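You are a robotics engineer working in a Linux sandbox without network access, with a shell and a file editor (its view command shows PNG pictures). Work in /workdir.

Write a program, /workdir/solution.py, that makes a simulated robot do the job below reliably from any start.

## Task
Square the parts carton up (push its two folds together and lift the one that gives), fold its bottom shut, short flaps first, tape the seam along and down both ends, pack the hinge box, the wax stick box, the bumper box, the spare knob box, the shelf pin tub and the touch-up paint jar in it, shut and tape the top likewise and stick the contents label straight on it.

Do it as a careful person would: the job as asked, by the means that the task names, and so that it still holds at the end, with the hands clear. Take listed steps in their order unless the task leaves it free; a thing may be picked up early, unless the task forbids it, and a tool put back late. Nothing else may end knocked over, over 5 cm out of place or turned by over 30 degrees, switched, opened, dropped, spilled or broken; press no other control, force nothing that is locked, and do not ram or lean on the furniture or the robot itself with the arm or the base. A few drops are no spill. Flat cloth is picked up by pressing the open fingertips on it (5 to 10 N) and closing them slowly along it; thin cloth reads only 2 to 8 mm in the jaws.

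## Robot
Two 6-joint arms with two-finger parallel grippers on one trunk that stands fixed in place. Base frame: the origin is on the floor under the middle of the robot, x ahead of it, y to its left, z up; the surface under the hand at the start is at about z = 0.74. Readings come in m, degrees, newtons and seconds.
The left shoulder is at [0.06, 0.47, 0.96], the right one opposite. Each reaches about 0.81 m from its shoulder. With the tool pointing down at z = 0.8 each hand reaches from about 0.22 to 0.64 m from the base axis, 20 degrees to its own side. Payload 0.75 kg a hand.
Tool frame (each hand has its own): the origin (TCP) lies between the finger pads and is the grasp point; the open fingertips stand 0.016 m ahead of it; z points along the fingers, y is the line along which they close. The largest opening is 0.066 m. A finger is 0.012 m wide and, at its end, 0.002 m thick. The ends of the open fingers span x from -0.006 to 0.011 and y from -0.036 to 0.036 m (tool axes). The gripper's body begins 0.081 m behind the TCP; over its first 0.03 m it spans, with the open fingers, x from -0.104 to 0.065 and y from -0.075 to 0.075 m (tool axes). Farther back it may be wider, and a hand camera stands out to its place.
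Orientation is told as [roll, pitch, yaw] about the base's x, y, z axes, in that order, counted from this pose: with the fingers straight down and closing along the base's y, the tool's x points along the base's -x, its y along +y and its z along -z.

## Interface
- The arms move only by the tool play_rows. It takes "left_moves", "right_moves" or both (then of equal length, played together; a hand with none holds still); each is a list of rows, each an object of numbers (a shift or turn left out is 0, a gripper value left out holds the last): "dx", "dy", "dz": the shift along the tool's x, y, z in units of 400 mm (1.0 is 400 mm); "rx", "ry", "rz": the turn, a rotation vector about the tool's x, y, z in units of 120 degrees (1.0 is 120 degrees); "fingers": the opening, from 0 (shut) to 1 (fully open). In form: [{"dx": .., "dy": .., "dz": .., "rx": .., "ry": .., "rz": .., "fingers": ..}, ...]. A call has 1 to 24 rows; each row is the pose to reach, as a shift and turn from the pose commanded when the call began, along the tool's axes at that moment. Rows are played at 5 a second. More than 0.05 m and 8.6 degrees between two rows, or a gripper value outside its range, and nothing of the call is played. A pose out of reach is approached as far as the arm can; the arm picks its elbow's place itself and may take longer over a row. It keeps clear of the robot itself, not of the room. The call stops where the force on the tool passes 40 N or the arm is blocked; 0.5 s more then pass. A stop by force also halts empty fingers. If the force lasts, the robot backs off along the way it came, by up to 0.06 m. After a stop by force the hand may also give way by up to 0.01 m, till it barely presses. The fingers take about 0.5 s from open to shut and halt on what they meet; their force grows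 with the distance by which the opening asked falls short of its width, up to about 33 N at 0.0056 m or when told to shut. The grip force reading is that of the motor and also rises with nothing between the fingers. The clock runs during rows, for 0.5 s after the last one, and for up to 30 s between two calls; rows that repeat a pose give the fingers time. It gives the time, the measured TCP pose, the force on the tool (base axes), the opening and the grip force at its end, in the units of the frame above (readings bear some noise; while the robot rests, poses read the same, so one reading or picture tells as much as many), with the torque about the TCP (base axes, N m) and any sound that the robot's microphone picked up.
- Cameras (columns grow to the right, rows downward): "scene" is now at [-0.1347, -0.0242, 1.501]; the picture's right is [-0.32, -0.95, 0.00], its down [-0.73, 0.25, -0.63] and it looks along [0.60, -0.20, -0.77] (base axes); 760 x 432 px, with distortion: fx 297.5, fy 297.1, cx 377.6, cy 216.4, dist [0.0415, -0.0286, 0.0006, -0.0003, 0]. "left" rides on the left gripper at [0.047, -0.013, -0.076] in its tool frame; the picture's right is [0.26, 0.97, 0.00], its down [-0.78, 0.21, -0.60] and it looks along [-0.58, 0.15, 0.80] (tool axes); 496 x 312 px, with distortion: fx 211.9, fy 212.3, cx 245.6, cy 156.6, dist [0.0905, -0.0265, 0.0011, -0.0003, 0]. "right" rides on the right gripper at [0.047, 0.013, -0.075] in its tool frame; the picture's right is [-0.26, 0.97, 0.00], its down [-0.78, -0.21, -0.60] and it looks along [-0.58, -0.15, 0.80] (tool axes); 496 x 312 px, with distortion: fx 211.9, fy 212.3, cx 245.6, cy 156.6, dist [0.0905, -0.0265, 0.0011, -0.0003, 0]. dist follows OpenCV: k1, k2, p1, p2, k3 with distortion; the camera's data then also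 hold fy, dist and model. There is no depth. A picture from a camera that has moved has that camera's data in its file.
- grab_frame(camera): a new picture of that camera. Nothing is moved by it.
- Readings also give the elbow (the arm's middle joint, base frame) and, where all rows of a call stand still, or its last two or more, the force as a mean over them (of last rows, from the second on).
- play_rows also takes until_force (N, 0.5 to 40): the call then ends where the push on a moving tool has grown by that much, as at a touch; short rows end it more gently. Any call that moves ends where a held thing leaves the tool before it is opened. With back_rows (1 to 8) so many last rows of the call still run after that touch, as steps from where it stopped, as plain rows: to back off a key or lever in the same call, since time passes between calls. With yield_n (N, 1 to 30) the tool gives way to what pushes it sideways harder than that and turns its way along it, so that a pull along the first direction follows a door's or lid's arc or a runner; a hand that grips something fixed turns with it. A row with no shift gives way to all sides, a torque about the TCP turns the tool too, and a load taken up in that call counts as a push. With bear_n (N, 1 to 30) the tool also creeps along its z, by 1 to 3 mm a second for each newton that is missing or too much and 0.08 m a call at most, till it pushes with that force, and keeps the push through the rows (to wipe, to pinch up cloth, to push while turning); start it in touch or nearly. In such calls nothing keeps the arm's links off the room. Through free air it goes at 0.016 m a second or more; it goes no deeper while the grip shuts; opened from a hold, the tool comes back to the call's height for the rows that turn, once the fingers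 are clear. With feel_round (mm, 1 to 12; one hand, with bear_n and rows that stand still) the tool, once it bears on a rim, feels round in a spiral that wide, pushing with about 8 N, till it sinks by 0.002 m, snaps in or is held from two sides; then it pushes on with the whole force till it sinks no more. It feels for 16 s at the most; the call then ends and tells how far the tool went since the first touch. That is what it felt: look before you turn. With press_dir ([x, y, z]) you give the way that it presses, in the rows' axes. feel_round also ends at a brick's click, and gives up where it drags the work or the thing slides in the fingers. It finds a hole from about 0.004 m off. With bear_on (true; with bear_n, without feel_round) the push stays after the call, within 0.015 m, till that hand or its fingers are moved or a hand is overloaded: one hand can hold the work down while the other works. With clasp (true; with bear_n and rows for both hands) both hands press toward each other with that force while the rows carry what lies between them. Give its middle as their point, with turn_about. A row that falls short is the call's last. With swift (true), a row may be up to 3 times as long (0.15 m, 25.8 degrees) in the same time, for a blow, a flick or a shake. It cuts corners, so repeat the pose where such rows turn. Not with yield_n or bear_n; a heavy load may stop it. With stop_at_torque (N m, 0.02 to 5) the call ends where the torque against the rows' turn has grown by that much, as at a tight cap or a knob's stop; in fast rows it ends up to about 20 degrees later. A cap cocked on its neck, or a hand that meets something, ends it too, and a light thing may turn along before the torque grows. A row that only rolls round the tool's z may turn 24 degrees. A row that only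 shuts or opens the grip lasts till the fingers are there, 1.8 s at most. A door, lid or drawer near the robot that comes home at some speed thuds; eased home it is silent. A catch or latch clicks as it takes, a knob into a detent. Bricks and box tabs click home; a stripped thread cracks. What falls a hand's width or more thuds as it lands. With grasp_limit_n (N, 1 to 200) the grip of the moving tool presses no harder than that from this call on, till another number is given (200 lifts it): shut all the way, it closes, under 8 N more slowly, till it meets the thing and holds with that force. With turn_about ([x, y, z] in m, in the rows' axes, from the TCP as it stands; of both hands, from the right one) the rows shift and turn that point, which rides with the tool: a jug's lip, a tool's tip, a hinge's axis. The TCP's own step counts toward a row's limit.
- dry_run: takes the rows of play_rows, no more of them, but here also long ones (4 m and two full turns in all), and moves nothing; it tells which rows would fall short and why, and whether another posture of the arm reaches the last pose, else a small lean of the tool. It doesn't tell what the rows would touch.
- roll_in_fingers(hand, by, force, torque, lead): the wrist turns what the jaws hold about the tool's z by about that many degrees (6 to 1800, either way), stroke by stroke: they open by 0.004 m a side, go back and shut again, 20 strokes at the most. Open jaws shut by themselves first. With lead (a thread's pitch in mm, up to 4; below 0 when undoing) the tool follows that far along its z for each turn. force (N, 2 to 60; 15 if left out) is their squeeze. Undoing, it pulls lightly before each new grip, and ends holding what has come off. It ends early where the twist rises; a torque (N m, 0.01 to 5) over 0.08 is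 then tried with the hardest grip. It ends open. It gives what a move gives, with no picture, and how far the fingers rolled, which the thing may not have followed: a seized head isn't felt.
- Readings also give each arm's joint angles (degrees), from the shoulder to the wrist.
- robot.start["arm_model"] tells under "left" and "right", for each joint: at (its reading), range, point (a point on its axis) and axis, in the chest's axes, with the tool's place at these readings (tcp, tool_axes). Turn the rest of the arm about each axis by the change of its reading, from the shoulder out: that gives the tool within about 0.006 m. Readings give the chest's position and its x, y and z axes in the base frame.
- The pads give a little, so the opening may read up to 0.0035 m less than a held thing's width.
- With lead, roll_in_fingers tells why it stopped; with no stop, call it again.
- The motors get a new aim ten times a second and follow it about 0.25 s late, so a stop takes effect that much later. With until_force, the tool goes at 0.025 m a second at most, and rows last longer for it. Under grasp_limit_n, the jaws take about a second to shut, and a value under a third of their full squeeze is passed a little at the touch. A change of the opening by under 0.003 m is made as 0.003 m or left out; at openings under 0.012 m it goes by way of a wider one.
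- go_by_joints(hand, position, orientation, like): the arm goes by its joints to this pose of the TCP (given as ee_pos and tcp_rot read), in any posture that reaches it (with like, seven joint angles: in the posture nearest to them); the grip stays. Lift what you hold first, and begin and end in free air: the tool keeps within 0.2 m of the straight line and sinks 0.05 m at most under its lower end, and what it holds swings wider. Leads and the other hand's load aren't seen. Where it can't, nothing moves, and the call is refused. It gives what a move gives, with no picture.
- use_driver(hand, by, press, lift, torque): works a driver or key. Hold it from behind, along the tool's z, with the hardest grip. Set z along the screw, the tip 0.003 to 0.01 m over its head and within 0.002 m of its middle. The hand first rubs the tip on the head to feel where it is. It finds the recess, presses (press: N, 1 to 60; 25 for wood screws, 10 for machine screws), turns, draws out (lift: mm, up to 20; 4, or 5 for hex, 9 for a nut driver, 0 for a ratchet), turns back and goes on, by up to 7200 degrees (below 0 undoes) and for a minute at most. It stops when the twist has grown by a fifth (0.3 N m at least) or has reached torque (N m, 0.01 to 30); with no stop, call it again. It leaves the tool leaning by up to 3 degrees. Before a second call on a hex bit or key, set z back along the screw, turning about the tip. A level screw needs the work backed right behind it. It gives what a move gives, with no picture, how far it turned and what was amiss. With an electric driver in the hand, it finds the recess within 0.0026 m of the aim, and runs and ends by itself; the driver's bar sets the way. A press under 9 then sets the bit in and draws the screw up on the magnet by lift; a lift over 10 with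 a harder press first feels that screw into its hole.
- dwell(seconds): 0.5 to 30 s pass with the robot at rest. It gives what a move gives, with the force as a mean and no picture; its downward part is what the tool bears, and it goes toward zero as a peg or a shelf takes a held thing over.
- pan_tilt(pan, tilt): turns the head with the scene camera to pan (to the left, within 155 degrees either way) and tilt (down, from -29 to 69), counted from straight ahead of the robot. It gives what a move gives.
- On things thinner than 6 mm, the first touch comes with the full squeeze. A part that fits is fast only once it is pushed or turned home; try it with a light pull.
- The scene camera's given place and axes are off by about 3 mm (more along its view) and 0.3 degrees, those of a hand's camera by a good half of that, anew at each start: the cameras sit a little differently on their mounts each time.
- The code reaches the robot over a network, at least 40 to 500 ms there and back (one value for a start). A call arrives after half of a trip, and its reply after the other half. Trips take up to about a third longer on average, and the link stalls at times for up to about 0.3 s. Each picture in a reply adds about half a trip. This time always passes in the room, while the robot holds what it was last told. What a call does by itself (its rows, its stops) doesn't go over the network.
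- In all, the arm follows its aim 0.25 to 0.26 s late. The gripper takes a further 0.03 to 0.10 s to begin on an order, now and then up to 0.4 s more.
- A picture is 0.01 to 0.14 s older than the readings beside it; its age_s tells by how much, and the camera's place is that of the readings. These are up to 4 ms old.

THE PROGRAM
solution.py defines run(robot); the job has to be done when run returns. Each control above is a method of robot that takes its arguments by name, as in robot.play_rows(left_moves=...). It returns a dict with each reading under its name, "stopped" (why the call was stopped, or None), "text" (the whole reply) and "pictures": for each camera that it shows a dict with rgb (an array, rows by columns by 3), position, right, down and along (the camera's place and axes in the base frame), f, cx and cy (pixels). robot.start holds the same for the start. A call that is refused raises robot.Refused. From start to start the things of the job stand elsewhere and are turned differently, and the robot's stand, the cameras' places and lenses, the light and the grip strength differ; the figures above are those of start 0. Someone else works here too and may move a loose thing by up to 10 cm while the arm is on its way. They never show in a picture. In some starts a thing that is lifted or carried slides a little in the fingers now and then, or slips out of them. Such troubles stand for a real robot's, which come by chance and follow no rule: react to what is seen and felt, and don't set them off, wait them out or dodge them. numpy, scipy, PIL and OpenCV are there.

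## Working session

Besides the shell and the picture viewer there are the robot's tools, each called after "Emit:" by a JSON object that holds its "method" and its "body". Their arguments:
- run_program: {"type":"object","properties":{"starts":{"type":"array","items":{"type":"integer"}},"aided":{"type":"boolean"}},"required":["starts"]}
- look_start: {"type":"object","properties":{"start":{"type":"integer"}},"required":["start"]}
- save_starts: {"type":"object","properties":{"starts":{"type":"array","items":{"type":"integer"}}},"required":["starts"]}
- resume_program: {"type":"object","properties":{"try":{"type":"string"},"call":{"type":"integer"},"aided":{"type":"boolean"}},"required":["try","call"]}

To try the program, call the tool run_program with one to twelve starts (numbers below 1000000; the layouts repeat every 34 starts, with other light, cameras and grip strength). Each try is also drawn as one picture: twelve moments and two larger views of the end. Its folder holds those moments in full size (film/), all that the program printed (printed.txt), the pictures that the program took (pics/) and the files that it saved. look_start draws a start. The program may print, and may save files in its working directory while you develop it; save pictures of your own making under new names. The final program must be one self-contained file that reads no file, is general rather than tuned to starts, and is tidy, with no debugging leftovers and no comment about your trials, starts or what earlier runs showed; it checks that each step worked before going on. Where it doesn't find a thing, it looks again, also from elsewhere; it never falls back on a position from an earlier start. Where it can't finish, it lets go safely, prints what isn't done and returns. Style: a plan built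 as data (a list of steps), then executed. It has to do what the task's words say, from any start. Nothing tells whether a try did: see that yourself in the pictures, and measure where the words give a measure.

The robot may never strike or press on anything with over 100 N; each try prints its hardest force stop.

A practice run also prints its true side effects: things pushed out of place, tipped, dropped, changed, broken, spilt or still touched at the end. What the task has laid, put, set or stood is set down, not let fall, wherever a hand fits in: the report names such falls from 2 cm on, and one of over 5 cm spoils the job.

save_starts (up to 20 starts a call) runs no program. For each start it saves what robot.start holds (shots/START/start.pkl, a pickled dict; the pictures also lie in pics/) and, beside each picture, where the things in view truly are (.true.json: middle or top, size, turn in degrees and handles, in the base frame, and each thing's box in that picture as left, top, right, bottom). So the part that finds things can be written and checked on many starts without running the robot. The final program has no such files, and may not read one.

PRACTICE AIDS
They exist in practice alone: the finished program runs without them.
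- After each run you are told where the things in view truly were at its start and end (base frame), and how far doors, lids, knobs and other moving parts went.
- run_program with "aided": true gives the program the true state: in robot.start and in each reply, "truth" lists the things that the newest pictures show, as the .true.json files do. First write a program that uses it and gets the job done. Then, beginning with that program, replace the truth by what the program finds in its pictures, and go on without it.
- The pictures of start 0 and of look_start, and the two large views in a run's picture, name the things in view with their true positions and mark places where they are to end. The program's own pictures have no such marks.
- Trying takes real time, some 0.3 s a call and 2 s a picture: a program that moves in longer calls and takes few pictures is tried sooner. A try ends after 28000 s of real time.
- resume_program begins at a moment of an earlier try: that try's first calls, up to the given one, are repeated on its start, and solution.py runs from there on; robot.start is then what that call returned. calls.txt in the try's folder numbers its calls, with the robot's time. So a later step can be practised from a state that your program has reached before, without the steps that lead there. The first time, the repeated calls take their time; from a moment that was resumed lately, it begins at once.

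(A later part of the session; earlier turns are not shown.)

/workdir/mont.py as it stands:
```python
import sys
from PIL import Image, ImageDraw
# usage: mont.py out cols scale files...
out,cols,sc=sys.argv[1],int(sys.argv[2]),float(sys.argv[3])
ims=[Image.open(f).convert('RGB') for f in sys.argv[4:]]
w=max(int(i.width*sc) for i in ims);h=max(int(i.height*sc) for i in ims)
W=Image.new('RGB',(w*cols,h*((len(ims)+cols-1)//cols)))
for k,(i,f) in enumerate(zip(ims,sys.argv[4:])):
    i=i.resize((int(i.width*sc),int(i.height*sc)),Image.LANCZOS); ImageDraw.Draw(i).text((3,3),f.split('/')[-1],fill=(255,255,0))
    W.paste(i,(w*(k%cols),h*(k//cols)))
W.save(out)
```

```bash
cd /workdir; cat src/ways.py src/skills.py
```

```text
# ---------------------------------------------------------------- the hands' ways, given the things' places

L, R = HANDS


def joined(*ways):
    """Ways for both hands, one after the other."""
    return {hand: sum((way[hand] for way in ways), []) for hand in HANDS}


def clasp(point, az, roll, gap=0.0, force=0.0):
    """Both hands on the carton's end walls: the left one is a pivot, the right one's two fingertips turn it."""
    u = heading(az)
    up, lean = rot(u, roll) @ Z, np.radians(6 * np.cos(np.radians(roll)))
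    z = -np.cos(lean) * u - np.sin(lean) * up
    left, right = aim(az, 7), frame(z, np.cross(z, up))
    reach = (LENGTH / 2 + BOARD + 0.001 + gap) * u
    return {L: [(*tip(point - reach + 0.004 * left[:, 0], left), force * u)],
            R: [(*tip(point + reach - 0.002 * right[:, 0], right), -force * u)]}


def flap_ways(K, kind, first, last, effort=1.0):
    """Both hands' shut fingertips push a pair of flaps from one angle to another, against each other."""
    az, ways = azimuth(K.along), {}
    if kind == "short":
        hands = {L: (-1, aim(az - K.shear, 60)), R: (1, aim(az - K.shear + 180, 60))}
        radii, moments, shift = [0.068, 0.05], [0, 0.3, 0.35, 0.12], 0.0
    else:
        hands = {L: (1, aim(az - 28, 42, 90)), R: (-1, aim(az + 91, 55, 180))}
        radii, moments, shift = [0.066, 0.066], [0, 0.4, 0.45, 0.3], -0.055
    for hand, (side, axes) in hands.items():
        hinge, inward = K.hinge(kind, side)
        ways[hand] = []
        for angle in np.linspace(first, last, int(abs(last - first) / 12) + 2):
            radius, moment = np.interp(angle, [60, 110], radii), np.interp(angle, [-3, 15, 45, 90], moments)
            point = on_flap(hinge + shift * K.along, inward, angle, radius, 0.006)
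            ways[hand].append((*tip(point, axes), on_flap(0, inward, angle, 0, -effort * moment / radius)))
    return ways


def hold_way(K):
    """The left hand's open fingertips press one long flap each."""
    axes = aim(azimuth(K.along), 50)
    return [(*tip(K.at(-0.07, 0, up), axes), -force * Z) for up, force in ((0.085, 0), (0.05, 0), (0.03, 3), (0.004, 14))]


def side_hold_way(K):
    """The left hand holds the carton down beside the seam."""
    axes = aim(azimuth(K.along) - 45, 27, -90)
    return [(*tip(K.at(-0.068, across, up), axes), -force * Z) for across, up, force in ((0.08, 0.04, 0), (0.06, 0.015, 0), (0.06, 0.004, 12))]


def gun_pose(K, grip, along, up, lean, twist=0.0, push=(0, 0)):
    """The tool pose that puts the roller over the seam; the gun leans forward by lean and pushes along and down."""
    c, s = np.cos(np.radians(lean)), np.sin(np.radians(lean))
    x, y = s * K.along - c * Z, c * K.along + s * Z
    axes = rot(K.along, -twist) @ np.column_stack([x, y, np.cross(x, y)])
    return (*placed(grip, K.at(along, 0, up) - axes @ ROLLER, axes), push[0] * K.along - push[1] * Z)


def tape_ways(K, grip):
    """The roller's way in parts: to the far wall, up it, along the first of the seam, along the rest, down the near wall, away."""
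    low = K.middle[2] < TABLE + 0.15
    tail, start, end, twist = (0.043, -60, 66, 14) if low else (0.055, -66, 75, 0)
    parts = ([(0.16, -tail + 0.01, start), (0.14, -tail, start)],
             [(0.134, -tail, start, 0, (-5, 0)), (0.134, -0.008, start, 0, (-5, 0)), (0.145, 0.02, -40), (0.108, 0.025, 0)],
             [(0.108, 0.012, 0, 0, (0, 6)), (0.03, 0.012, 5, 0, (0, 6))],
             [(-0.108, 0.012, 10, 0, (0, 6)), (-0.115, 0.025, 25), (-0.15, 0.015, 56, twist / 3), (-0.148, -0.014, end, twist / 2)],
             [(-0.134, -0.014, end, twist / 2, (5, 0)), (-0.134, -tail - 0.003, end, twist, (5, 0))],
             [(-0.155, -tail, end - 5, twist), (-0.16, -0.025, 50, twist / 2), (-0.16, 0, 35), (-0.16, 0.03, 20), (-0.16, 0.07, 10)])
    return [[gun_pose(K, grip, *point) for point in part] for part in parts]


# ---------------------------------------------------------------- the steps

class Job(Planner):
    def move_carton(self, start, end, top, force=12):
        """Clasp the carton at start and set it down at end (each: point between the hands, azimuth, roll), by way of height top."""
        (p0, az0, roll0), (p1, az1, roll1) = start, end
        over = [(vec(*(p0 + (p1 - p0) * k)[:2], top), az0 + (az1 - az0) * k, roll0 + (roll1 - roll0) * k) for k in np.linspace(0, 1, 13)]
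        carry = joined(*(clasp(*at, force=force) for at in over))
        near = clasp(p0 + 0.02 * Z, az0, roll0, 0.035)
        away = clasp(p1 + 0.02 * Z, az1, roll1, 0.035)
        whole = joined(near, clasp(*start), carry, clasp(*end), away)
        for hand, fingers in ((L, 0), (R, 0.85)):
            self.make_ready(hand, whole[hand], fingers)
        self.trace(clasp(*start, gap=0.012))
        for hand in HANDS:
            self.settle(hand)
        self.trace(joined(clasp(*start, gap=0.001), clasp(*start, force=force)), step=0.007); self.note('clasped')
        self.trace({hand: way[:1] for hand, way in carry.items()}, step=0.015); self.note('up')
        self.trace({hand: way[1:7] for hand, way in carry.items()}, step=0.015, turn=5); self.note('half')
        self.trace({hand: way[7:] for hand, way in carry.items()}, step=0.015, turn=5); self.note('over')
        self.trace(clasp(p1 + 0.012 * Z, az1, roll1, force=force), step=0.015)
        self.trace(clasp(p1 - 0.004 * Z, az1, roll1, force=force), step=0.006); self.note('down')
        self.trace(joined(clasp(*end), clasp(*end, gap=0.012), away), step=0.008); self.note('away')

    def pick(self, hand, item, yaw, grip):
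        fingers = min(1.0, (item.size[1] + 0.02) / FULL_OPENING)
        at = placed(grip, item.foot, rot(Z, yaw))
        self.make_ready(hand, [raised(at, 0.07), at], fingers)
        self.settle(hand)
        self.look(hand)
        self.go(hand, *raised(at, 0.03))
        self.settle(hand)
        self.go(hand, *at, step=0.012)
        self.settle(hand, 0.003, 1); show(self, hand, 'pick')
        width = self.grip(hand, 0); print('  pick', item.name, width)
        del self.things[item.name]
        self.held[hand] = item.balls(grip)
        self.arm[hand].load = (0.6, np.zeros(3))
        self.go(hand, *raised(at, 0.08), step=0.02)

    def release(self, hand, item):
        self.let_go(hand)
        self.grip(hand, (item.size[1] + 0.01) / FULL_OPENING)

    def set_down(self, hand, item, grip):
        at = placed(grip, item.foot, rot(Z, item.yaw))
        self.make_ready(hand, [raised(at, 0.06), at])
        self.go(hand, *raised(at, 0.015))
        self.settle(hand)
        self.go(hand, *raised(at, -0.002), step=0.008)
        self.release(hand, item)
        self.go(hand, *raised(at, 0.07))
        self.things[item.name] = item.blocks()

    def pack_pose(self, item, grip, along, across, level):
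        """The item leans toward the carton's middle, so that the gripper fits between the flaps, and stands on its inner edge."""
        K, side = self.carton, np.copysign(1, across)
        axes = rot(K.along, 460 * across) @ np.column_stack([K.along, K.across, Z])
        edge = vec(*K.at(along, across - side * item.size[1] / 2)[:2], TABLE + level)
        return placed(grip, edge + side * item.size[1] / 2 * axes[:, 1], axes)

    def fold(self, kind, top, hold):
        """Fold a pair of flaps to the angle top, hold them there and let them spring back."""
        K = self.see_carton()
        there, back = flap_ways(K, kind, -20, top), flap_ways(K, kind, top, 55 if kind == "short" else 30, 0)
        for hand in (R, L):
            self.make_ready(hand, there[hand], 0)
            self.settle(hand)
        self.trace(there, step=0.015); show(self, L, 'top'); show(self, R); carton(self)
        self.call("dwell", seconds=hold); carton(self)
        self.trace(back, step=0.015)
        self.trace({hand: [raised(self.target(hand), 0.05)] for hand in HANDS}); carton(self, 'released')

    def take_gun(self):
        gun = self.see_gun()
        at = placed(GUN_GRIP, gun.handle, gun.axes)
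        self.make_ready(R, [raised(at, 0.08), at], 0.62)
        self.look(R)
        gun = self.see_gun()
        at = placed(GUN_GRIP, gun.handle, gun.axes)
        self.go(R, *raised(at, 0.04))
        self.settle(R)
        self.go(R, *at, step=0.015)
        self.settle(R, 0.003, 1)
        print('  gun', self.grip(R, 0))
        del self.things["gun"]
        self.held[R] = in_tool(GUN_BALLS, GUN_GRIP)
        self.arm[R].load = (4.3, GUN_GRIP[1].T @ (vec(0.11, 0.01, 0) - GUN_GRIP[0]))
        self.arm[R].point = GUN_GRIP[1].T @ (ROLLER - GUN_GRIP[0])
        self.go(R, *raised(at, 0.1), step=0.02)
        self.gun = gun

    def return_gun(self):
        at = placed(GUN_GRIP, self.gun.handle, self.gun.axes)
        self.make_ready(R, [raised(at, 0.1), at])
        self.go(R, *raised(at, 0.02))
        self.settle(R)
        self.go(R, *at, step=0.01)
        self.let_go(R)
        self.go(R, *at)
        self.grip(R, 0.62)
        self.go(R, *raised(at, 0.1))
        self.things["gun"] = self.gun.blocks()

    def press(self, way, fingers):
        self.make_ready(L, way, fingers)
        self.settle(L)
        self.trace({L: way[1:]}, step=0.012); show(self, L, 'press'); carton(self)

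    def lift_off(self, hand):
        p, axes = self.target(hand)
        self.trace({hand: [(p + 0.01 * Z, axes), (p + 0.035 * Z - 0.025 * axes[:, 2], axes)]}, step=0.008)

    def tape(self):
        K = self.see_carton()
        self.press(hold_way(K), 1)
        self.flaps = (90, 90)
        K = self.see_carton()
        self.take_gun()
        self.make_ready(R, sum(tape_ways(K, GUN_GRIP), []))
        self.look(R); grip = true_grip(self, GUN_GRIP)
        come, climb, first, rest, descend, leave = tape_ways(K, grip)

        def roll(way, settle=False, step=0.01):
            for point in way:
                self.trace({R: [point]}, step=step); print(self.n, gun_true(self, K, grip))
            if settle:
                self.settle(R)

        roll(come[1:], True)
        roll(climb, True)
        roll(first)
        self.lift_off(L)
        self.press(side_hold_way(K), 0)
        roll(rest, True)
        roll(descend)
        roll(leave, step=0.02)
        self.lift_off(L)
```

```bash
cd /workdir; cat src/cam.py src/calib.py src/dev.py src/dev2.py hdr.py mock.py tools.py
```

```text
# ---------------------------------------------------------------- cameras

class View:
    """A picture with its camera model."""

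    def __init__(self, picture):
        self.rgb = np.ascontiguousarray(picture["rgb"])
        self.height, self.width = self.rgb.shape[:2]
        self.p = np.array(picture["position"], float)
        u, _, vt = np.linalg.svd(np.column_stack([picture["right"], picture["down"], picture["along"]]))
        self.R = u @ vt
        self.f = vec(picture["f"], picture.get("fy", picture["f"]))
        self.centre = vec(picture["cx"], picture["cy"])
        self.dist = np.array(picture.get("dist", np.zeros(5)), float)

    def carry(self, old, new):
        """Move the camera with its hand from one tool pose to another."""
        R = new[1] @ old[1].T
        self.p, self.R = new[0] + R @ (self.p - old[0]), R @ self.R

    def adjusted(self, fix):
        """The camera pose after a small shift (mm) and turn (degrees) on its mount."""
        return self.p + self.R @ fix[:3] / 1000, self.R @ turned(fix[3:])

    def _distort(self, x, y):
        k1, k2, p1, p2, k3 = self.dist
        r = np.minimum(x * x + y * y, 2.6)
        g = 1 + r * (k1 + r * (k2 + r * k3))
        return np.stack([x * g + 2 * p1 * x * y + p2 * (r + 2 * x * x),
                         y * g + p1 * (r + 2 * y * y) + 2 * p2 * x * y], -1)

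    def project(self, points):
        c = (np.asarray(points, float) - self.p) @ self.R
        depth = np.maximum(c[..., 2], 1e-3)
        x, y = np.clip(c[..., 0] / depth, -4, 4), np.clip(c[..., 1] / depth, -4, 4)
        return np.where(c[..., 2:] > 0.01, self._distort(x, y) * self.f + self.centre, -1000.0)

    def local_rays(self, pixels):
        wanted = (np.asarray(pixels, float) - self.centre) / self.f
        n = wanted.copy()
        for _ in range(10):
            n = n + wanted - self._distort(n[..., 0], n[..., 1])
        return np.concatenate([n, np.ones_like(n[..., :1])], -1)

    def rays(self, pixels):
        return self.local_rays(pixels) @ self.R.T

    def on_plane(self, pixels, z):
        d = self.rays(pixels)
        return self.p + d * ((z - self.p[2]) / d[..., 2:])

    def shows(self, pixels, margin=2):
        return np.all((pixels > margin) & (pixels < vec(self.width, self.height) - 1 - margin), -1)

    def sample(self, image, pixels):
        shape = pixels.shape[:-1]
        grid = np.clip(pixels, -10, 3000).astype(np.float32).reshape(shape[0], -1, 2)
        return cv2.remap(image, grid[..., 0], grid[..., 1], cv2.INTER_LINEAR).reshape(shape + image.shape[2:])

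    def top_view(self, image, xs, ys, z=TABLE):
        """The image laid on a level plane; rows follow xs, columns ys."""
        x, y = np.meshgrid(xs, ys, indexing="ij")
        return self.sample(image, self.project(np.stack([x, y, np.full_like(x, z)], -1)))


# ---------------------------------------------------------------- calibration on the taped rectangle

MARK = vec(0.328, 0.438)


def blueness(view):
    rgb = view.rgb.astype(np.float32) + 6
    return cv2.GaussianBlur(np.log(rgb[..., 2] / rgb[..., 0]), (0, 0), 0.6)


def find_mark(view):
    """Middle of the blue rectangle on the bench, from a picture that shows most of it."""
    xs, ys = np.arange(0.0, 0.95, 0.003), np.arange(-0.9, 0.25, 0.003)
    top = view.top_view(blueness(view), xs, ys)
    half = np.round(MARK / 0.006).astype(int)
    template = np.zeros(2 * half + 1, np.float32)
    template[[0, -1], :] = template[:, [0, -1]] = 1
    ridges = [np.clip(np.minimum(top - np.roll(top, 6, axis), top - np.roll(top, -6, axis)), 0, 0.8) for axis in (0, 1)]
    score = cv2.filter2D(np.maximum(*ridges), -1, template / template.sum())
    i, j = np.unravel_index(score.argmax(), score.shape)
    if score[i, j] < 0.15:
        raise Trouble("the marked work place is not in view")
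    return vec(xs[i], ys[j])


def tape_sightings(view, mark, reach):
    """Rays to the middle line of the rectangle's tape, each with the outward normal of its side."""
    across = np.arange(-reach - 0.014, reach + 0.014, 0.0005)
    blue, bright = blueness(view), view.rgb.astype(np.float32).sum(2)
    rays, normals = [], []
    for normal, along in ((X, Y), (-X, Y), (Y, X), (-Y, X)):
        middle = np.r_[mark, TABLE] + normal * np.r_[MARK / 2, 0]
        points = middle + np.linspace(-0.46, 0.46, 26)[:, None] * along * np.r_[MARK, 0]
        pixels = view.project(points[:, None] + across[:, None] * normal)
        for point, b, light, seen in zip(points, view.sample(blue, pixels), view.sample(bright, pixels), view.shows(pixels)):
            if seen.sum() < 44:
                continue
            peak = np.argmax(np.where(seen & (light > 150), b, -9))
            base = np.percentile(b[seen], 25)
            level = (b[peak] + base) / 2
            low = high = peak
            while low > 0 and b[low] > level:
                low -= 1
            while high < len(b) - 1 and b[high] > level:
                high += 1
            if b[peak] - base < 0.7 or low < 6 or high > len(b) - 7 or not seen[[low - 6, high + 6]].all():
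                continue
            if max(b[low - 6], b[high + 6]) > base + 0.4:
                continue
            start = across[low] + 0.0005 * (level - b[low]) / (b[low + 1] - b[low])
            end = across[high] - 0.0005 * (level - b[high]) / (b[high - 1] - b[high])
            if 0.008 < end - start < 0.018:
                rays.append(view.local_rays(view.project(point + normal * (start + end) / 2)))
                normals.append(normal[:2])
    return np.reshape(rays, (-1, 3)), np.reshape(normals, (-1, 2))


def tape_misfit(pose, f, mark, rays, normals):
    """Distances in pixels between the sightings and the rectangle."""
    d = rays @ pose[1].T
    t = (TABLE - pose[0][2]) / d[:, 2]
    off = ((pose[0][:2] + d[:, :2] * t[:, None] - mark) * normals).sum(1) - np.abs(normals) @ MARK / 2
    return off / t * f / np.hypot(1, (d[:, :2] * normals).sum(1) / d[:, 2])


def fit_calibration(shots, mark):
    """Joint offsets, camera mount errors and the rectangle's middle that explain the shots (camera, view, joints)."""
    slot = {"left": 0, "right": 6, "scene": 12}
    spread = np.r_[[1.0, 1.0, 1.0, 3.0, 3.0, 3.0] * 2, [2.0] * 3, [0.15] * 3, [2.0] * 3, [0.15] * 3,
                   [3.0] * 3, [0.3] * 3, 30, 30]
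    given = [(view.p, view.R) for _, view, _ in shots]

    def place(x, k):
        camera, view, q = shots[k]
        view.p, view.R = given[k]
        if camera in HANDS:
            view.carry(fk(camera, q), fk(camera, q + np.radians(x[slot[camera]:][:6])))
        view.p, view.R = view.adjusted(x[12 + slot[camera]:][:6])
        return view

    def misfit(x, seen):
        parts = []
        for k in range(len(shots)):
            view = place(x, k)
            parts.append(tape_misfit((view.p, view.R), view.f[0], mark + x[30:] / 1000, *seen[k]))
        return np.concatenate(parts + [0.6 * x / spread])

    x = np.zeros(32)
    for reach, scale in ((0.06, 6.0), (0.03, 2.0), (0.012, 0.6), (0.008, 0.4)):
        seen = [tape_sightings(place(x, k), mark + x[30:] / 1000, reach) for k in range(len(shots))]
        x = least_squares(misfit, x, args=(seen,), loss="cauchy", f_scale=scale, x_scale=spread, max_nfev=25).x
    good = np.split(np.abs(misfit(x, seen)[:-32]) < 0.8, np.cumsum([len(s[0]) for s in seen])[:-1])
    for (_, view, _), pose in zip(shots, given):
        view.p, view.R = pose
    return {"offset": {hand: np.radians(x[slot[hand]:][:6]) for hand in HANDS},
            "fix": {camera: x[12 + slot[camera]:][:6] for camera in slot},
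            "mark": mark + x[30:] / 1000,
            "support": {camera: sum(g.sum() > 12 for g, shot in zip(good, shots) if shot[0] == camera) for camera in slot}}


REST = {"left": (vec(0.30, 0.42, 1.05), DOWN), "right": (vec(0.26, -0.66, 1.10), DOWN)}
CALIBRATION_POSES = {
    "left": [((0.51, 0.0, 0.95), (-40, 50, 80)), ((0.28, -0.09, 0.95), (-50, 60, 90)), ((0.32, 0.09, 0.95), (-180, 70, -90)),
             ((0.29, -0.12, 0.95), (-10, 20, 110)), ((0.36, -0.05, 0.98), (-130, 20, -110)),
             ((0.33, -0.03, 0.97), (-80, 40, -110)), ((0.28, -0.11, 0.96), (-100, 70, -110))],
    "right": [((0.27, -0.59, 0.96), (130, 70, 40)), ((0.49, -0.56, 0.96), (90, 40, 30)), ((0.28, -0.26, 0.96), (170, 80, 110)),
              ((0.29, -0.57, 1.03), (60, 40, 110)), ((0.29, -0.44, 1.0), (-50, 40, -100)),
              ((0.51, -0.16, 0.96), (-20, 90, 60)), ((0.46, -0.28, 0.97), (110, 40, -120))]}


def calibrate(rig):
    """Find the joint offsets and camera mounts from views of the rectangle; returns its middle."""
    rig.swing(REST, {"left": 1, "right": 1})
    rig.call("pan_tilt", pan=-20, tilt=52)
    shots = [("scene", rig.look("scene"), None)]
    mark = find_mark(shots[0][1])
    for hand in HANDS:
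        for p, angles in CALIBRATION_POSES[hand]:
            rig.swing({hand: (vec(*p), aim(*angles))})
            rig.call("dwell", seconds=0.5)
            shots.append((hand, rig.look(hand), rig.arm[hand].q))
        rig.swing({hand: REST[hand]})
    return fit_calibration(shots, mark)


def use_calibration(rig, fit):
    rig.camera_fix = fit["fix"]
    for hand, arm in rig.arm.items():
        arm.goal = arm.goal + fit["offset"][hand] - arm.offset
        arm.offset = fit["offset"][hand]
import builtins, pickle, os, json, glob, time
np.set_printoptions(precision=4, suppress=True, linewidth=170)
_log = open('log.txt', 'w')
def print(*a, **k): builtins.print(*a, **k, file=_log, flush=True)
TRUTH = {}
_call = Rig.call
def _dev_call(self, name, **kw):
    self.n = getattr(self, 'n', 0) + 1
    try: r = _call(self, name, **kw)
    except self.robot.Refused as e:
        print('   >> REFUSED', self.n, name, str(e)[:200], np.round(kw.get('like', [])), np.degrees(self.arm[kw.get('hand', 'left')].angles).round()); raise
    self.fresh = {t['name'].replace('parts carton ', ''): t for t in r.get('truth', []) or []}
    TRUTH.update(self.fresh)
    if 'left_ee_pos' in r:
        odd = [l for l in r["text"].split("\n") if not l.startswith(("time_s", "left_", "right_", "chest", "head", "left joints", "right joints", "truth", "stops so far"))]
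        if odd: print("   >>", self.n, [o[:150] for o in odd])
    return r
Rig.call = _dev_call
def carton(g, tag=''):
    T = g.fresh; s = f'#{g.n} {tag} '
    if 'parts carton' in T: t = T['parts carton']; s += f"C{t['centre']} y{t['yaw']:.0f} t{t['tilt']} "
    for n, t in sorted(T.items(), key=lambda a: a[0].split()[1:]):
        if 'now' in t and (abs(t['now']) > 2.5 or 'wall' in n) and not (n == 'back wall' and 'left wall' in T): s += ''.join(w[0] for w in n.split()[:2]) + f"={t['now']:.0f} "
    print(s)
def show(g, h, tag=''):
    a = g.arm[h]
    print(f"#{g.n} {tag} {h[0]} p{a.pose[0].round(3)} e{((a.pose[0] - a.target[0]) * 1000).round(0)} dq{np.degrees(a.q - a.goal).round(1)} F{a.force.round(0)} o{a.opening}")
def start_id(robot):
    return int(os.getcwd().split('start')[-1].split('_')[0]) if 'start' in os.getcwd() else int(os.environ.get('START', 0))
def dev_rig(robot):
    g = Planner(robot); g.n = 0
    g.fresh = {t['name'].replace('parts carton ', ''): t for t in robot.start.get('truth', [])}; TRUTH.update(g.fresh)
    f = f'/workdir/cache/cal{start_id(robot)}.pkl'
    if os.path.exists(f): fit = pickle.load(open(f, 'rb'))
    else:
        fit = calibrate(g); pickle.dump(fit, open(f, 'wb')); print({k: v for k, v in fit.items() if k != 'offset'}, {h: np.degrees(v).round(2) for h, v in fit['offset'].items()})
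    use_calibration(g, fit); g.mark = fit['mark']
    return g
def keep(g, **extra):
    """state for resume_program"""
    st = {h: (a.sent, a.goal, a.trim, a.load) for h, a in g.arm.items()}; extra['_push'] = {h: a.push for h, a in g.arm.items()}; extra['_world'] = (g.things, g.held)
    if g.reply['time_s'] < 0: return
    extra['_reply'] = {k: v for k, v in g.reply.items() if k != 'pictures'}; extra['_truth'] = dict(TRUTH); extra['_fresh'] = dict(g.fresh)
    pickle.dump((st, extra, g.n), open(f"/workdir/cache/st{start_id(None)}_{g.reply['time_s']:.1f}.pkl", 'wb')); print('KEEP call', g.n, 'time', g.reply['time_s'], [k for k in extra if k[0] != '_'])
def resumed(robot):
    g = dev_rig(robot); t = robot.start['time_s']
    fs = sorted((round(abs(float(f.split('_')[-1][:-4]) - t) * 2), -os.path.getmtime(f), f) for f in glob.glob(f"/workdir/cache/st{start_id(None)}_*.pkl"))
    if not fs or fs[0][0] > 1: print('no kept state', t); return g, {}
    st, extra, g.n = pickle.load(open(fs[0][2], 'rb')); TRUTH.update({**extra.get('_truth', {}), **g.fresh})
    for h, a in g.arm.items(): a.sent, a.goal, a.trim, a.load = st[h]
    for h, f in extra.get('_push', {}).items(): g.arm[h].push = f
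    if '_world' in extra: g.things, g.held = extra['_world']
    if '_reply' not in extra and g.fresh: extra.update(_reply={k: v for k, v in robot.start.items() if k != 'pictures'}, _truth=dict(TRUTH), _fresh=dict(g.fresh)); pickle.dump((st, extra, g.n), open(fs[0][2], 'wb'))
    return g, extra
def flat_frame():
    """A = middle of left fold on the table, u = along walls to the right fold, a = toward the top flaps"""
    f = TRUTH['front bottom flap']; u = -unit(f['axis']); a = unit(np.cross(Z, u))
    m = np.array(f['pivot']) + 0.051 * a; m[2] = TABLE
    return m - 0.12 * u, u, a
def devpick(g, h, n, s):
    t=TRUTH[n]; c=np.array(t['centre']); c[2]=max(c[2],0.759)
    az=azimuth(c-SHOULDER[h]); yaw=az+wrap(t['yaw']-az,180) if 'box' in n else az
    for tilt in range(0,50,5):
        R=rot(np.cross(heading(az),Z),tilt)@rot(Z,yaw)@DOWN
        try:
            if min(joint_margin(ik(h,c+d*Z,R)) for d in (0,0.08))>8: break
        except Trouble: pass
    g.swing({h:(c+0.08*Z,R)},{h:1}); g.settle(h); g.go(h,c,step=0.015); g.settle(h)
    print(n, g.grip(h,0)); g.go(h,c+0.08*Z)
    R2=rot(Z,-yaw if 'box' in n else -az)@R; p=vec(*s,c[2])
    g.swing({h:(p+0.08*Z,R2)}); g.settle(h); g.go(h,p,step=0.015); g.grip(h,1); g.go(h,p+0.08*Z); print(TRUTH[n]['centre'])
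def watch(g, n=8, dt=0.5):
    for k in range(n): g.call('dwell', seconds=dt); carton(g, f"t={g.reply['time_s']:.1f}")
def keepview(g, cam, name):
    v = g.look(cam); pickle.dump(v.__dict__, open(f'view_{name}.pkl', 'wb')); return v
def gun_axes(s, lean):
    c, sn = np.cos(np.radians(lean)), np.sin(np.radians(lean))
    ex = -(c * Z + sn * s); ey = -(c * s - sn * Z)
    return np.column_stack([ex, ey, np.cross(ex, ey)])
def gun_tool(grip, roller, s, lean):
    G = gun_axes(s, lean); return roller + G @ (grip[0] - ROLLER), G @ grip[1]
def gun_state(g, grip, tag=''):
    p, R = g.pose('right'); G = R @ grip[1].T; o = p - G @ grip[0]; t = g.fresh.get('red tape gun')
    s = f"#{g.n} {tag} roller{(o + G @ ROLLER).round(3)} e{((p - g.target('right')[0]) * 1000).round(0)} dq{np.degrees(g.arm['right'].q - g.arm['right'].goal).round(1)} F{g.arm['right'].force.round(0)} o{g.arm['right'].opening}"
    if t: s += f" slip h{(G.T @ (t['handles'][0] - o) * 1000).round(0)} c{((G.T @ (t['centre'] - o) - [.0934, .017, 0]) * 1000).round(0)} tilt {t['tilt']} vs {np.degrees(np.arccos(G[2,2])):.1f}"
    print(s)
def dev_take_gun(g, beta, at=0.05, depth=0.006):
    h = 'right'; grip = (vec(at, 0, -depth), aim(0, 90 - beta, 180))
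    for k in range(2):
        t = TRUTH['red tape gun']; G = rot(Z, t['yaw']); P = t['handles'][0] + G @ grip[0]; R = G @ grip[1]
        g.make_ready(h, [(P + 0.08 * Z, R), (P, R)], 0.62); g.look(h)
    g.settle(h); g.go(h, P + 0.04 * Z); g.settle(h); g.go(h, P, step=0.015); print('grip', g.grip(h, 0)); gun_state(g, grip)
    g.arm[h].load = (5.5, grip[1].T @ (vec(0.11, 0.01, 0) - grip[0]))
    return grip, (P, R)
def fork(u, down, side=1):
    z = -np.cos(np.radians(down)) * u - np.sin(np.radians(down)) * Z
    n = np.cross(np.cross(z, Z), z); return frame(z, side * n), unit(n)
def box_truth(g):
    """centre, u (left->right wall), a (bottom->top), m (front->back wall) from whatever is in view"""
    T = g.fresh; th = np.radians(next((T[n]['now'] if n != 'back wall' else 180 - T[n]['now'] for n in ('left wall', 'right wall', 'back wall') if n in T), 90))
    e = 0.1725 * vec(np.cos(th), 0, np.sin(th)); P, Q = [], []
    mid = {'front': -e / 2, 'back': e / 2, 'left': vec(-0.1225, 0, 0), 'right': vec(0.1225, 0, 0)}
    for n, t in T.items():
        w = n.split()
        if n == 'parts carton': P.append(mid['front']); Q.append(t['centre'])
        elif w[-1] == 'wall': P.append(mid[w[0]]); Q.append(t['centre'])
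        elif w[-1] == 'flap': P.append(mid[w[0]] + vec(0, (0.051 if w[0] in ('front', 'back') else 0.047) * (1 if w[1] == 'top' else -1), 0)); Q.append(t['pivot'])
    P, Q = np.array(P), np.array(Q); r, res = Rotation.align_vectors(Q - Q.mean(0), P - P.mean(0)); R = r.as_matrix()
    c = Q.mean(0) - R @ P.mean(0); print(f'   box c{c.round(3)} u{R[:,0].round(2)} a{R[:,1].round(2)} th{np.degrees(th):.0f} n{len(P)} res{res*1000:.1f}')
    return c, R[:, 0], R[:, 1], R[:, 2]
def true_carton(g, flaps=(0, 0), rim=0.051):
    g.look('scene'); c, u, a, m = box_truth(g); T = g.fresh
    th = next((T[n]['now'] if n != 'back wall' else 180 - T[n]['now'] for n in ('left wall', 'right wall', 'back wall') if n in T), 90)
    K = Carton(c + rim * Z, u, flaps, (90 - th) * np.sign(np.cross(Z, u) @ m)); g.things['carton'] = K.blocks(); return K
_follow = Rig.follow
def _dev_follow(self, paths, *a, **k):
    n = len(next(iter(paths.values()))); gap = 1
    for i in range(n):
        B = [self.balls(h, paths[h][i] if h in paths else None) for h in HANDS]; gap = min(gap, gap_between(*B))
        B = [self.balls(h, (paths[h][i] if h in paths else self.arm[h].goal) - self.arm[h].offset) for h in HANDS]
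        gap = min(gap, gap_between(*B) + .008, *[gap_to(b, stacked(ROBOT_BLOCKS[:1])) + .004 for b in B])
    m = min(joint_margin(q) for p in paths.values() for q in p)
    if gap < 0.012 or m < 4:
        s = f'   !! call {self.n + 1} gap {gap * 1000:.0f} margin {m:.0f}'; print(s)
        if self.reply['time_s'] < 0: builtins.print(s)
    return _follow(self, paths, *a, **k)
Rig.follow = _dev_follow
def note(g, tag=''):
    g.look('scene'); show(g, 'left', tag); show(g, 'right'); box_truth(g)
Job.note = note
def job(robot):
    global Planner
    Planner = Job; return resumed(robot)
def true_item(g, n):
    t = TRUTH[n]; it = Item(n, vec(*t['centre'][:2], TABLE), t['yaw']); g.things[n] = it.blocks(); return it
def in_carton(g, n):
    t = g.fresh.get(n); K = g.carton
    if not t: return n + ' unseen'
    c = np.array(t['centre']) - K.middle
    return f"{n}: u{c @ K.along * 1000:.0f} a{c @ K.across * 1000:.0f} z{(t['centre'][2] - TABLE) * 1000:.0f} yaw{wrap(t['yaw'] - azimuth(K.along), 180):.0f} tilt{t['tilt']}"
exec(open('/workdir/src/steps0.py').read()); exec(open('/workdir/src/steps1.py').read())
def _see_carton(g):
    if g.reply['time_s'] < 0 and hasattr(g, 'carton'): g.carton.short, g.carton.long = g.flaps; g.things['carton'] = g.carton.blocks(); return g.carton
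    g.carton = true_carton(g, g.flaps); return g.carton
def _see_gun(g):
    t = TRUTH['red tape gun']; gun = Gun(t['handles'][0], t['yaw']); g.things['gun'] = gun.blocks(); return gun
Job.see_carton, Job.see_gun, Job.flaps = _see_carton, _see_gun, (0, 0)
for _f in ('core','world','cam','calib','carton','things','ways','skills','dev','dev2'): exec(compile(open(f'/workdir/src/{_f}.py').read(),_f,'exec'))
"""kinematic dry check of solution.py: python3 mock.py [start [kept time]]"""
import sys,pickle,json,os,runpy,copy,glob
exec(open('/workdir/src/core.py').read())
class Mock:
    class Refused(Exception): pass
    def __init__(s,n,t=None):
        s.start=pickle.load(open(f'/workdir/shots/{n}/start.pkl','rb')); s.pics=s.start['pictures']
        s.start['truth']=[t for c in('scene','left','right') for t in json.load(open(f'/workdir/shots/{n}/pics/000_{c}.true.json'))['things']]
        s.start['truth'].append({'name': 'red tape gun', 'centre': [0.494, -0.681, 0.769], 'yaw': 10.0, 'tilt': 0,'handles': [[0.405, -0.714, 0.769]]})
        gun=s.start['truth'][-1]
        if t:
            ex=pickle.load(open(f'/workdir/cache/st{n}_{t}.pkl','rb'))[1]; s.start.update(ex['_reply']); s.start['truth']=list({'red tape gun':gun,**ex['_truth'],**ex['_fresh']}.values())
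        s.r=dict(s.start); s.r['text']='time_s'; s.r['stopped']=None; A={h:Arm(h,s.r) for h in HANDS}; s.P={h:A[h].reading for h in A}; s.Q={h:A[h].angles for h in A}; s.n=0
        if t:
            for h,x in pickle.load(open(f'/workdir/cache/st{n}_{t}.pkl','rb'))[0].items(): s.P[h]=x[0]
        s.r['time_s']=-1.0
    def put(s,h):
        q=np.degrees(s.Q[h])*JOINT_SIGN[h]
        s.r[h+'_ee_pos']=s.P[h][0];s.r[h+'_tcp_rot']=Rotation.from_matrix(s.P[h][1]@DOWN.T).as_euler('xyz',degrees=True);s.r[h+'_joint angles']=np.insert(q,2,0)
    def play_rows(s,**k):
        s.n+=1
        for h in SHOULDER:
            p0,R0=s.P[h]
            for row in k.get(h+'_moves',[]):
                p=p0+R0@vec(*[row.get(a,0) for a in('dx','dy','dz')])*.4;R=R0@turned(vec(*[row.get(a,0) for a in('rx','ry','rz')])*120)
                q=ik(h,p,R,s.Q[h])
                if (q<JOINT_RANGE[:,0]).any() or (q>JOINT_RANGE[:,1]).any() or np.abs(q-s.Q[h]).max()>0.6: print('MOCK: bad row call',s.n,h,p,np.degrees(q).round())
                s.P[h]=p,R;s.Q[h]=q
            s.put(h)
        return dict(s.r)
    def go_by_joints(s,hand,position,orientation,like):
        s.n+=1; s.Q[hand]=np.radians(np.delete(like,2))*JOINT_SIGN[hand]; s.P[hand]=vec(*position),Rotation.from_euler('xyz',orientation,degrees=True).as_matrix()@DOWN; s.put(hand); return dict(s.r)
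    def __getattr__(s,n):
        def f(**k): s.n+=1; return dict(s.r)
        return f
os.makedirs('/tmp/mock',exist_ok=True);os.chdir('/tmp/mock');n=int(sys.argv[1]) if len(sys.argv)>1 else 0;os.environ['START']=str(n)
runpy.run_path('/workdir/solution.py')['run'](Mock(n,sys.argv[2] if len(sys.argv)>2 else None));print('mock ok')
import pickle,json,glob,sys,os
from PIL import Image
for _f in ('core','cam'): exec(open(f'/workdir/src/{_f}.py').read())
def loadpic(f):
    d=json.load(open(f.replace('.png','.json'))); d['rgb']=np.array(Image.open(f).convert('RGB')); return d
def truth0(s): return {t['name']:t for c in('left','right','scene') for t in json.load(open(f'/workdir/shots/{s}/pics/000_{c}.true.json'))['things']}
def save(im,f='/tmp/a.png'): Image.fromarray(np.ascontiguousarray(im)).save(f)
def lastrun(k=1): return sorted(glob.glob('/workdir/runs/*/'))[-k]
np.set_printoptions(precision=4,suppress=True,linewidth=170)
def joints_of(h,r): return np.radians(np.delete(r[h+'_joint angles'],2))*([-1,1,1,-1,1,-1] if h=='left' else 1)
def loadview(f):
    v=View.__new__(View); v.__dict__.update(pickle.load(open(f,'rb'))); return v
```

```bash
cd /workdir; cat src/steps0.py src/steps1.py; cat sh.sh lr.sh; ls runs | tail -30; ls runs/067*/; cat runs/067*/solution.py | tail -60
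```

```text
L_, R_ = 'left', 'right'
def square(g, A, u, top=138, side=1):
    B = A + 0.24 * u
    stop = aim(azimuth(u) + 15, 48, -90)
    def radial(th): return np.cos(np.radians(th)) * u + np.sin(np.radians(th)) * Z
    def poke(th, push, down=45, press=0.0, lift=0.0):
        R = aim(azimuth(-u), down, side * 28)
        low = R[:, 1] * -np.sign(R[:, 1] @ (Z - u))
        edge = B + 0.004 * Z + (0.17 - press) * radial(th) - push * u + lift * Z
        return edge + 0.006 * R[:, 0] - 0.034 * low - 0.016 * R[:, 2], R
    g.swing({L_: tip(A - 0.015 * u + 0.04 * Z, stop), R_: poke(2, -0.015, lift=0.04)}, {L_: 0, R_: 1})
    g.trace({L_: [tip(A - 0.014 * u - 0.001 * Z, stop)], R_: [poke(2, -0.014, lift=-0.003)]}, step=0.015)
    g.trace({L_: [tip(A + 0.006 * u - 0.001 * Z, stop)], R_: [poke(2, 0.012, lift=-0.003)]}, step=0.006); show(g, L_); show(g, R_); carton(g)
    g.trace({R_: [poke(8, 0.012), poke(14, 0.012), poke(20, 0.008)]}, step=0.01); show(g, R_); carton(g)
    g.trace({R_: [poke(th, 0.004, np.interp(th, [40, 80], [45, 80])) for th in range(30, 81, 10)]}, step=0.015); show(g, R_); carton(g); g.look('scene')
    g.go(R_, *poke(85, 0.0, 88, lift=-0.002)); show(g, R_); carton(g); g.look('scene')
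    g.trace({L_: [tip(A - 0.04 * u + 0.02 * Z, stop), tip(A - 0.15 * u + 0.2 * Z, stop)]}); show(g, R_); carton(g)
    for ths in ((95, 105), (115, 125), (top,)):
        g.trace({R_: [poke(th, 0, 88, lift=-0.002) for th in ths]}, step=0.015); show(g, R_); carton(g)
    g.look('scene'); watch(g, 1, 1)
    g.trace({R_: [poke(th, 0, 88, lift=np.interp(th, [100, 130], [0.004, 0])) for th in range(130, 99, -10)] + [poke(95, 0, 88, lift=0.05)]}, step=0.015); show(g, R_); carton(g); g.look('scene')
def clasp_pose(c, u, side_axis, spread_axis, sign, gap, lean=25):
    """sign +1: left hand (points along u). side_axis: the way the fingers lean"""
    z = np.cos(np.radians(lean)) * sign * u + np.sin(np.radians(lean)) * side_axis
    R = frame(z, spread_axis)
    if R[:, 0] @ side_axis < 0: R = frame(z, -spread_axis)
    return tip(c - sign * (0.1245 + gap) * u + 0.006 * R[:, 0], R)
def prepare(g, h, poses, fingers=None):
    found = postures_for(h, poses); now = g.arm[h].goal
    m, path = max(found, key=lambda f: min(f[0], 12) - np.abs(f[1][0] - now).sum())
    print('  prepare', h, [round(f[0]) for f in found], np.degrees(path[0]).round())
    if fingers is not None: g.grip(h, fingers, 2)
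    t = g.reply['time_s']; g.by_joints(h, path[0]); show(g, h, f"dt={g.reply['time_s'] - t:.1f}")
def flip90(g, c, u, a, to, squeeze=0.013):
    def both(c, T, gap): return {L_: [clasp_pose(c, u, T @ a, T @ Z, 1, gap)], R_: [clasp_pose(c, u, T @ a, T @ Z, -1, gap)]}
    I = np.eye(3); c = c + 0.01 * Z
    ways = {L_: [], R_: []}
    for ph in range(0, 91, 10):
        T = rot(np.cross(Z, a), ph); k = ph / 90; s, co = np.sin(np.radians(ph)), np.cos(np.radians(ph))
        p = c * (1 - k) + to * k; p[2] = TABLE + 0.098 * co + 0.136 * s + 0.025
        for h, w in both(p, T, -squeeze).items(): ways[h] += w
    for h in HANDS: prepare(g, h, both(c + 0.16 * Z, I, 0.05)[h] + both(c, I, 0.025)[h] + ways[h], 1)
    g.trace(both(c, I, 0.025)); g.settle(L_); g.settle(R_)
    g.trace(both(c, I, -squeeze), step=0.01); show(g, L_); show(g, R_); carton(g); g.look('scene')
    for k in range(0, 10, 2):
        g.trace({h: w[k:k + 2] for h, w in ways.items()}, step=0.012, turn=4); box_truth(g)
        if (g.pose(R_)[0] - g.target(R_)[0]) @ u < 0.004:
            print('lost'); g.trace({h: [(g.target(h)[0] + s * 0.05 * u, g.target(h)[1])] for h, s in ((L_, -1), (R_, 1))}); g.look('scene'); return False
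    g.look('scene')
    p[2] = TABLE + 0.136 - 0.002
    g.trace(both(p, T, -squeeze), step=0.006); show(g, L_); show(g, R_); carton(g)
    g.trace(both(p, T, 0.03), step=0.015); carton(g); g.look('scene'); box_truth(g); return True
def pinch_flip(g, c, u, a, to, yaw, th=85):
    h = L_; local = vec(0.085 * np.cos(np.radians(th)) - 0.07, -0.111, 0.086); C0 = np.column_stack([u, a, Z])
    z = unit(vec(1, 1, 0)); Rl = frame(z, Z)
    if Rl[1, 0] < 0: Rl = frame(z, -Z)
    def pose(c, C, back=0): return c + C @ (local - back * z), C @ Rl
    way = []
    for ph in range(0, 91, 10):
        k = ph / 90; s, co = np.sin(np.radians(ph)), np.cos(np.radians(ph))
        p = c * (1 - k) + to * k; p[2] = TABLE + 0.089 * co + 0.136 * s + 0.04
        way.append(pose(p, rot(Z, yaw * k) @ rot(np.cross(Z, a), ph) @ C0))
    start = pose(c, C0, 0.07)
    prepare(g, h, [(start[0] + 0.08 * Z, start[1]), start, pose(c, C0)] + way, 0.6)
    g.go(h, *start); g.settle(h); g.go(h, *pose(c, C0), step=0.015); g.settle(h); carton(g); print('grip', g.grip(h, 0)); carton(g); g.look('scene')
    for k in range(0, 10, 2):
        g.trace({h: way[k:k + 2]}, step=0.02); show(g, h); box_truth(g); carton(g)
    g.look('scene')
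    for dz in (-0.015, -0.015, -0.012): g.shift(h, dz * Z); show(g, h); box_truth(g); carton(g)
    g.look('scene')
def flap_tip(hinge, inward, th, r=0.065, off=0.004):
    t = np.radians(th); return hinge + r * (np.cos(t) * Z + np.sin(t) * inward) + off * (np.sin(t) * Z - np.cos(t) * inward)
def flap_way(K, kind, side, R, angles, radius, moment, shift=0.0):
    hinge, inward = K.hinge(kind, side); way = []
    hinge = hinge + shift * (K.along if kind == 'long' else K.across)
    for a in angles:
        r = radius(a); p = on_flap(hinge, inward, a, r, 0.006)
        way.append((*tip(p, R), (on_flap(hinge, inward, a, r, -0.994) - p) * moment(a) / r))
    return way
def square_by_pinch(g, K):
    hinge, inward = K.hinge('short', 1); w0 = np.cross(inward, Z); corner = hinge + 0.085 * w0
    def pinch(shear, back=0):
        w = rot(Z, -shear) @ K.across; z = unit(-Z + 0.3 * w); R = frame(z, np.cross(Z, w))
        if R[:, 0] @ w > 0: R = frame(z, -np.cross(Z, w))
        return corner - 0.095 * w + 0.07 * Z - back * z, R
    g.make_ready(R_, [pinch(K.shear, 0.05), pinch(K.shear), pinch(-4)], 0.5)
    g.settle(R_); g.go(R_, *pinch(K.shear), step=0.015); g.settle(R_); print(g.grip(R_, 0)); carton(g)
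    g.go(R_, *pinch(-4), step=0.01); carton(g)
    g.grip(L_, 0.5); p, R = g.target(L_); g.go(L_, p - 0.04 * R[:, 2] + 0.04 * Z); carton(g)
    g.grip(R_, 0.6); g.go(R_, *pinch(-4, 0.05)); carton(g)
def gun_balls(grip):
    b = [(x, 0, 0, 0.018) for x in np.linspace(-0.05, 0.08, 6)] + [(0.1326 + 0.028 * np.cos(a), 0.0264 + 0.028 * np.sin(a), 0, 0.032) for a in np.arange(6) * np.pi / 3]
    b += [(0.2376, -0.0348, z, 0.0125) for z in (-0.016, 0, 0.016)] + [(0.2, -0.02, 0, 0.02)]
    b = np.array(b); b[:, :3] = (b[:, :3] - grip[0]) @ grip[1]; return b
def hold_flaps(g, K, at=-0.07, force=14, down=50, roll=0):
    R = aim(azimuth(K.along), down, roll)
    way = [(*tip(K.at(at, 0, h), R), -f * Z) for h, f in ((0.085, 0), (0.05, 0), (0.03, 3), (0.004, force))]
    g.make_ready(L_, way, 1); g.settle(L_); g.trace({L_: way[1:]}, step=0.012); show(g, L_); carton(g)
def true_grip(g, grip):
    """tool pose in the gun frame, from truth"""
    t = g.fresh.get('red tape gun')
    if not t: return grip
    p, R = g.pose(R_); G = R @ grip[1].T; d = G.T @ (np.array(t['centre']) - t['handles'][0])
    G = G @ rot(Y, -np.degrees(np.arctan2(d[2], d[0])))
    o = (np.array(t['handles'][0]) + t['centre'] - G @ vec(.0934, .017, 0)) / 2
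    new = G.T @ (p - o), G.T @ R; new[0][1] = 0
    print('  grip', new[0].round(4), 'beta', np.degrees(np.arcsin(new[1][0, 2])).round(1)); return new
def gun_true(g, K, grip):
    """roller (along, across, up) in the carton frame and lean, from truth"""
    t = g.fresh.get('red tape gun')
    if not t: return 'no truth'
    p, R = g.pose(R_); G = R @ grip[1].T; d = unit(np.array(t['centre']) - t['handles'][0]); d0 = G @ unit(vec(.0934, .017, 0))
    G = Rotation.align_vectors([d], [d0])[0].as_matrix() @ G
    r = np.array(t['centre']) + G @ (ROLLER - [.0934, .017, 0]) - K.middle
    return f"r({r @ K.along * 1000:.0f},{r @ K.across * 1000:.0f},{r[2] * 1000:.0f}) lean {np.degrees(np.arctan2(G[:, 0] @ K.along, -G[2, 0])):.0f} e{((p - g.target(R_)[0]) @ np.column_stack([K.along, K.across, Z]) * 1000).round(0)} F{(g.arm[R_].force @ np.column_stack([K.along, K.across, Z])).round(0)} o{g.arm[R_].opening}"
def side_hold(g, K, force=16, at=-0.06, across=0.055):
    R = aim(azimuth(K.along) - 62, 45, 0)
    way = [(*tip(K.at(at, across + o, h), R), -f * Z) for o, h, f in ((0.02, 0.04, 0), (0, 0.015, 0), (0, 0.004, force))]
    g.make_ready(L_, way, 1); g.settle(L_); g.trace({L_: way[1:]}, step=0.012); show(g, L_); carton(g)
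def top_picture(g, K, name='top.png'):
    v = g.look('scene'); xs = np.arange(-.16, .16, .0005); cs = np.arange(-.1, .1, .0005)
    P = K.middle + xs[None, :, None] * K.along + cs[::-1, None, None] * K.across + .002 * Z
    im = v.sample(v.rgb, v.project(P)).copy(); cv2.imwrite(name, im[..., ::-1])
#!/bin/bash
# sh.sh N cols scale : log + montage of last N pics
cd /workdir; d=$(./lr.sh); cut -c1-${W:-200} $d/log.txt; [ -n "$1" ] && python3 mont.py /tmp/a.png ${2:-3} ${3:-0.7} $(ls $d/pics/*.png | tail -$1)
#!/bin/bash
# print last run dir
ls -d /workdir/runs/*/ | sort | tail -${1:-1} | head -1
043_start0
044_start0
045_start0
046_start0
047_start0
048_start0
049_start0
050_start0
051_start0
052_start0
053_start0
054_start0
055_start0
056_start0
057_start0
058_start0
059_start0
060_start0
061_start0
062_start0
063_start0
064_start0
065_start0
066_start0
067_start0
068_start0
069_start0
070_start0
071_start0
072_start0
calls.txt
film
film.png
log.txt
pics
printed.txt
solution.py
for _f in ('core','world','cam','calib','carton','things','skills','dev','dev2'): exec(compile(open(f'/workdir/src/{_f}.py').read(),_f,'exec'))
PACKING = (("wax stick box", (-0.066,-.079), 0.004, 0.007, -12, 0.0225), ("bumper box", (0.072,.086), -0.008, 0.007, 36, -.016), ("hinge box", (0.002,.002), -0.042, 0.006, 8, 0),
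           ("touch-up paint jar", (-.022,-.022), 0.042, 0.005, 4, 0), ("shelf pin tub", (0.044,.028), 0.042, 0.006, 22, 0), ("spare knob box", (.002,.002), -0.042, 0.046, 8, 0))
def run(robot):
    g,ex=job(robot); K=g.carton=true_carton(g)
    g.transfer(R, ik(R, vec(.35,-.45,1.0), DOWN))
    for name,us,a,level,tilt,off in PACKING:
      for attempt in range(3):
       try:
        it=true_item(g,name); grip=it.grip(tilt,off); opts=[]
        for yaw in (range(-180,180,20) if name in ROUND else (it.yaw,it.yaw-180)):
            at=placed(grip,it.foot,rot(Z,yaw)); opts.append((g.rate(L,[raised(at,.07),at],1,(name,'bench')),yaw))
        print(name,max(opts)); g.pick(L,it,max(opts)[1],grip)
        at=g.pack_pose(it,grip,us[0],a,level); top=(vec(*at[0][:2],.975),at[1])
        g.make_ready(L,[top,at]); g.settle(L)
        g.go(L,*raised(at,.05),step=.02); g.settle(L); show(g,L,'above')
        g.go(L,*raised(at,.009),step=.012); show(g,L,'low'); g.settle(L,.002,2); show(g,L,'low')
        g.go(L,*g.pack_pose(it,grip,us[1],a,level+.008),step=.006); show(g,L,'slid')
        at=g.pack_pose(it,grip,us[1],a,level-.001)
        g.go(L,*at,step=.006); show(g,L,'at'); g.settle(L,.003,1); show(g,L,'at'); g.look(L); print('  ',in_carton(g,name))
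        g.release(L,it); g.go(L,*raised(at,.03),step=.012); g.go(L,*top); g.look(L); print('  ',in_carton(g,name)); break
       except Slipped as e:
        print('SLIP',e); g.look(L); g.look('scene')
    g.transfer(L, ik(L, vec(.35,.35,1.0), DOWN)); g.carton=true_carton(g)
    g.view_from(L,K.at(0,0,.22),K.at(0,0,-.1))
    for n in ITEM_SIZE: print(in_carton(g,n))
    keep(g)
```

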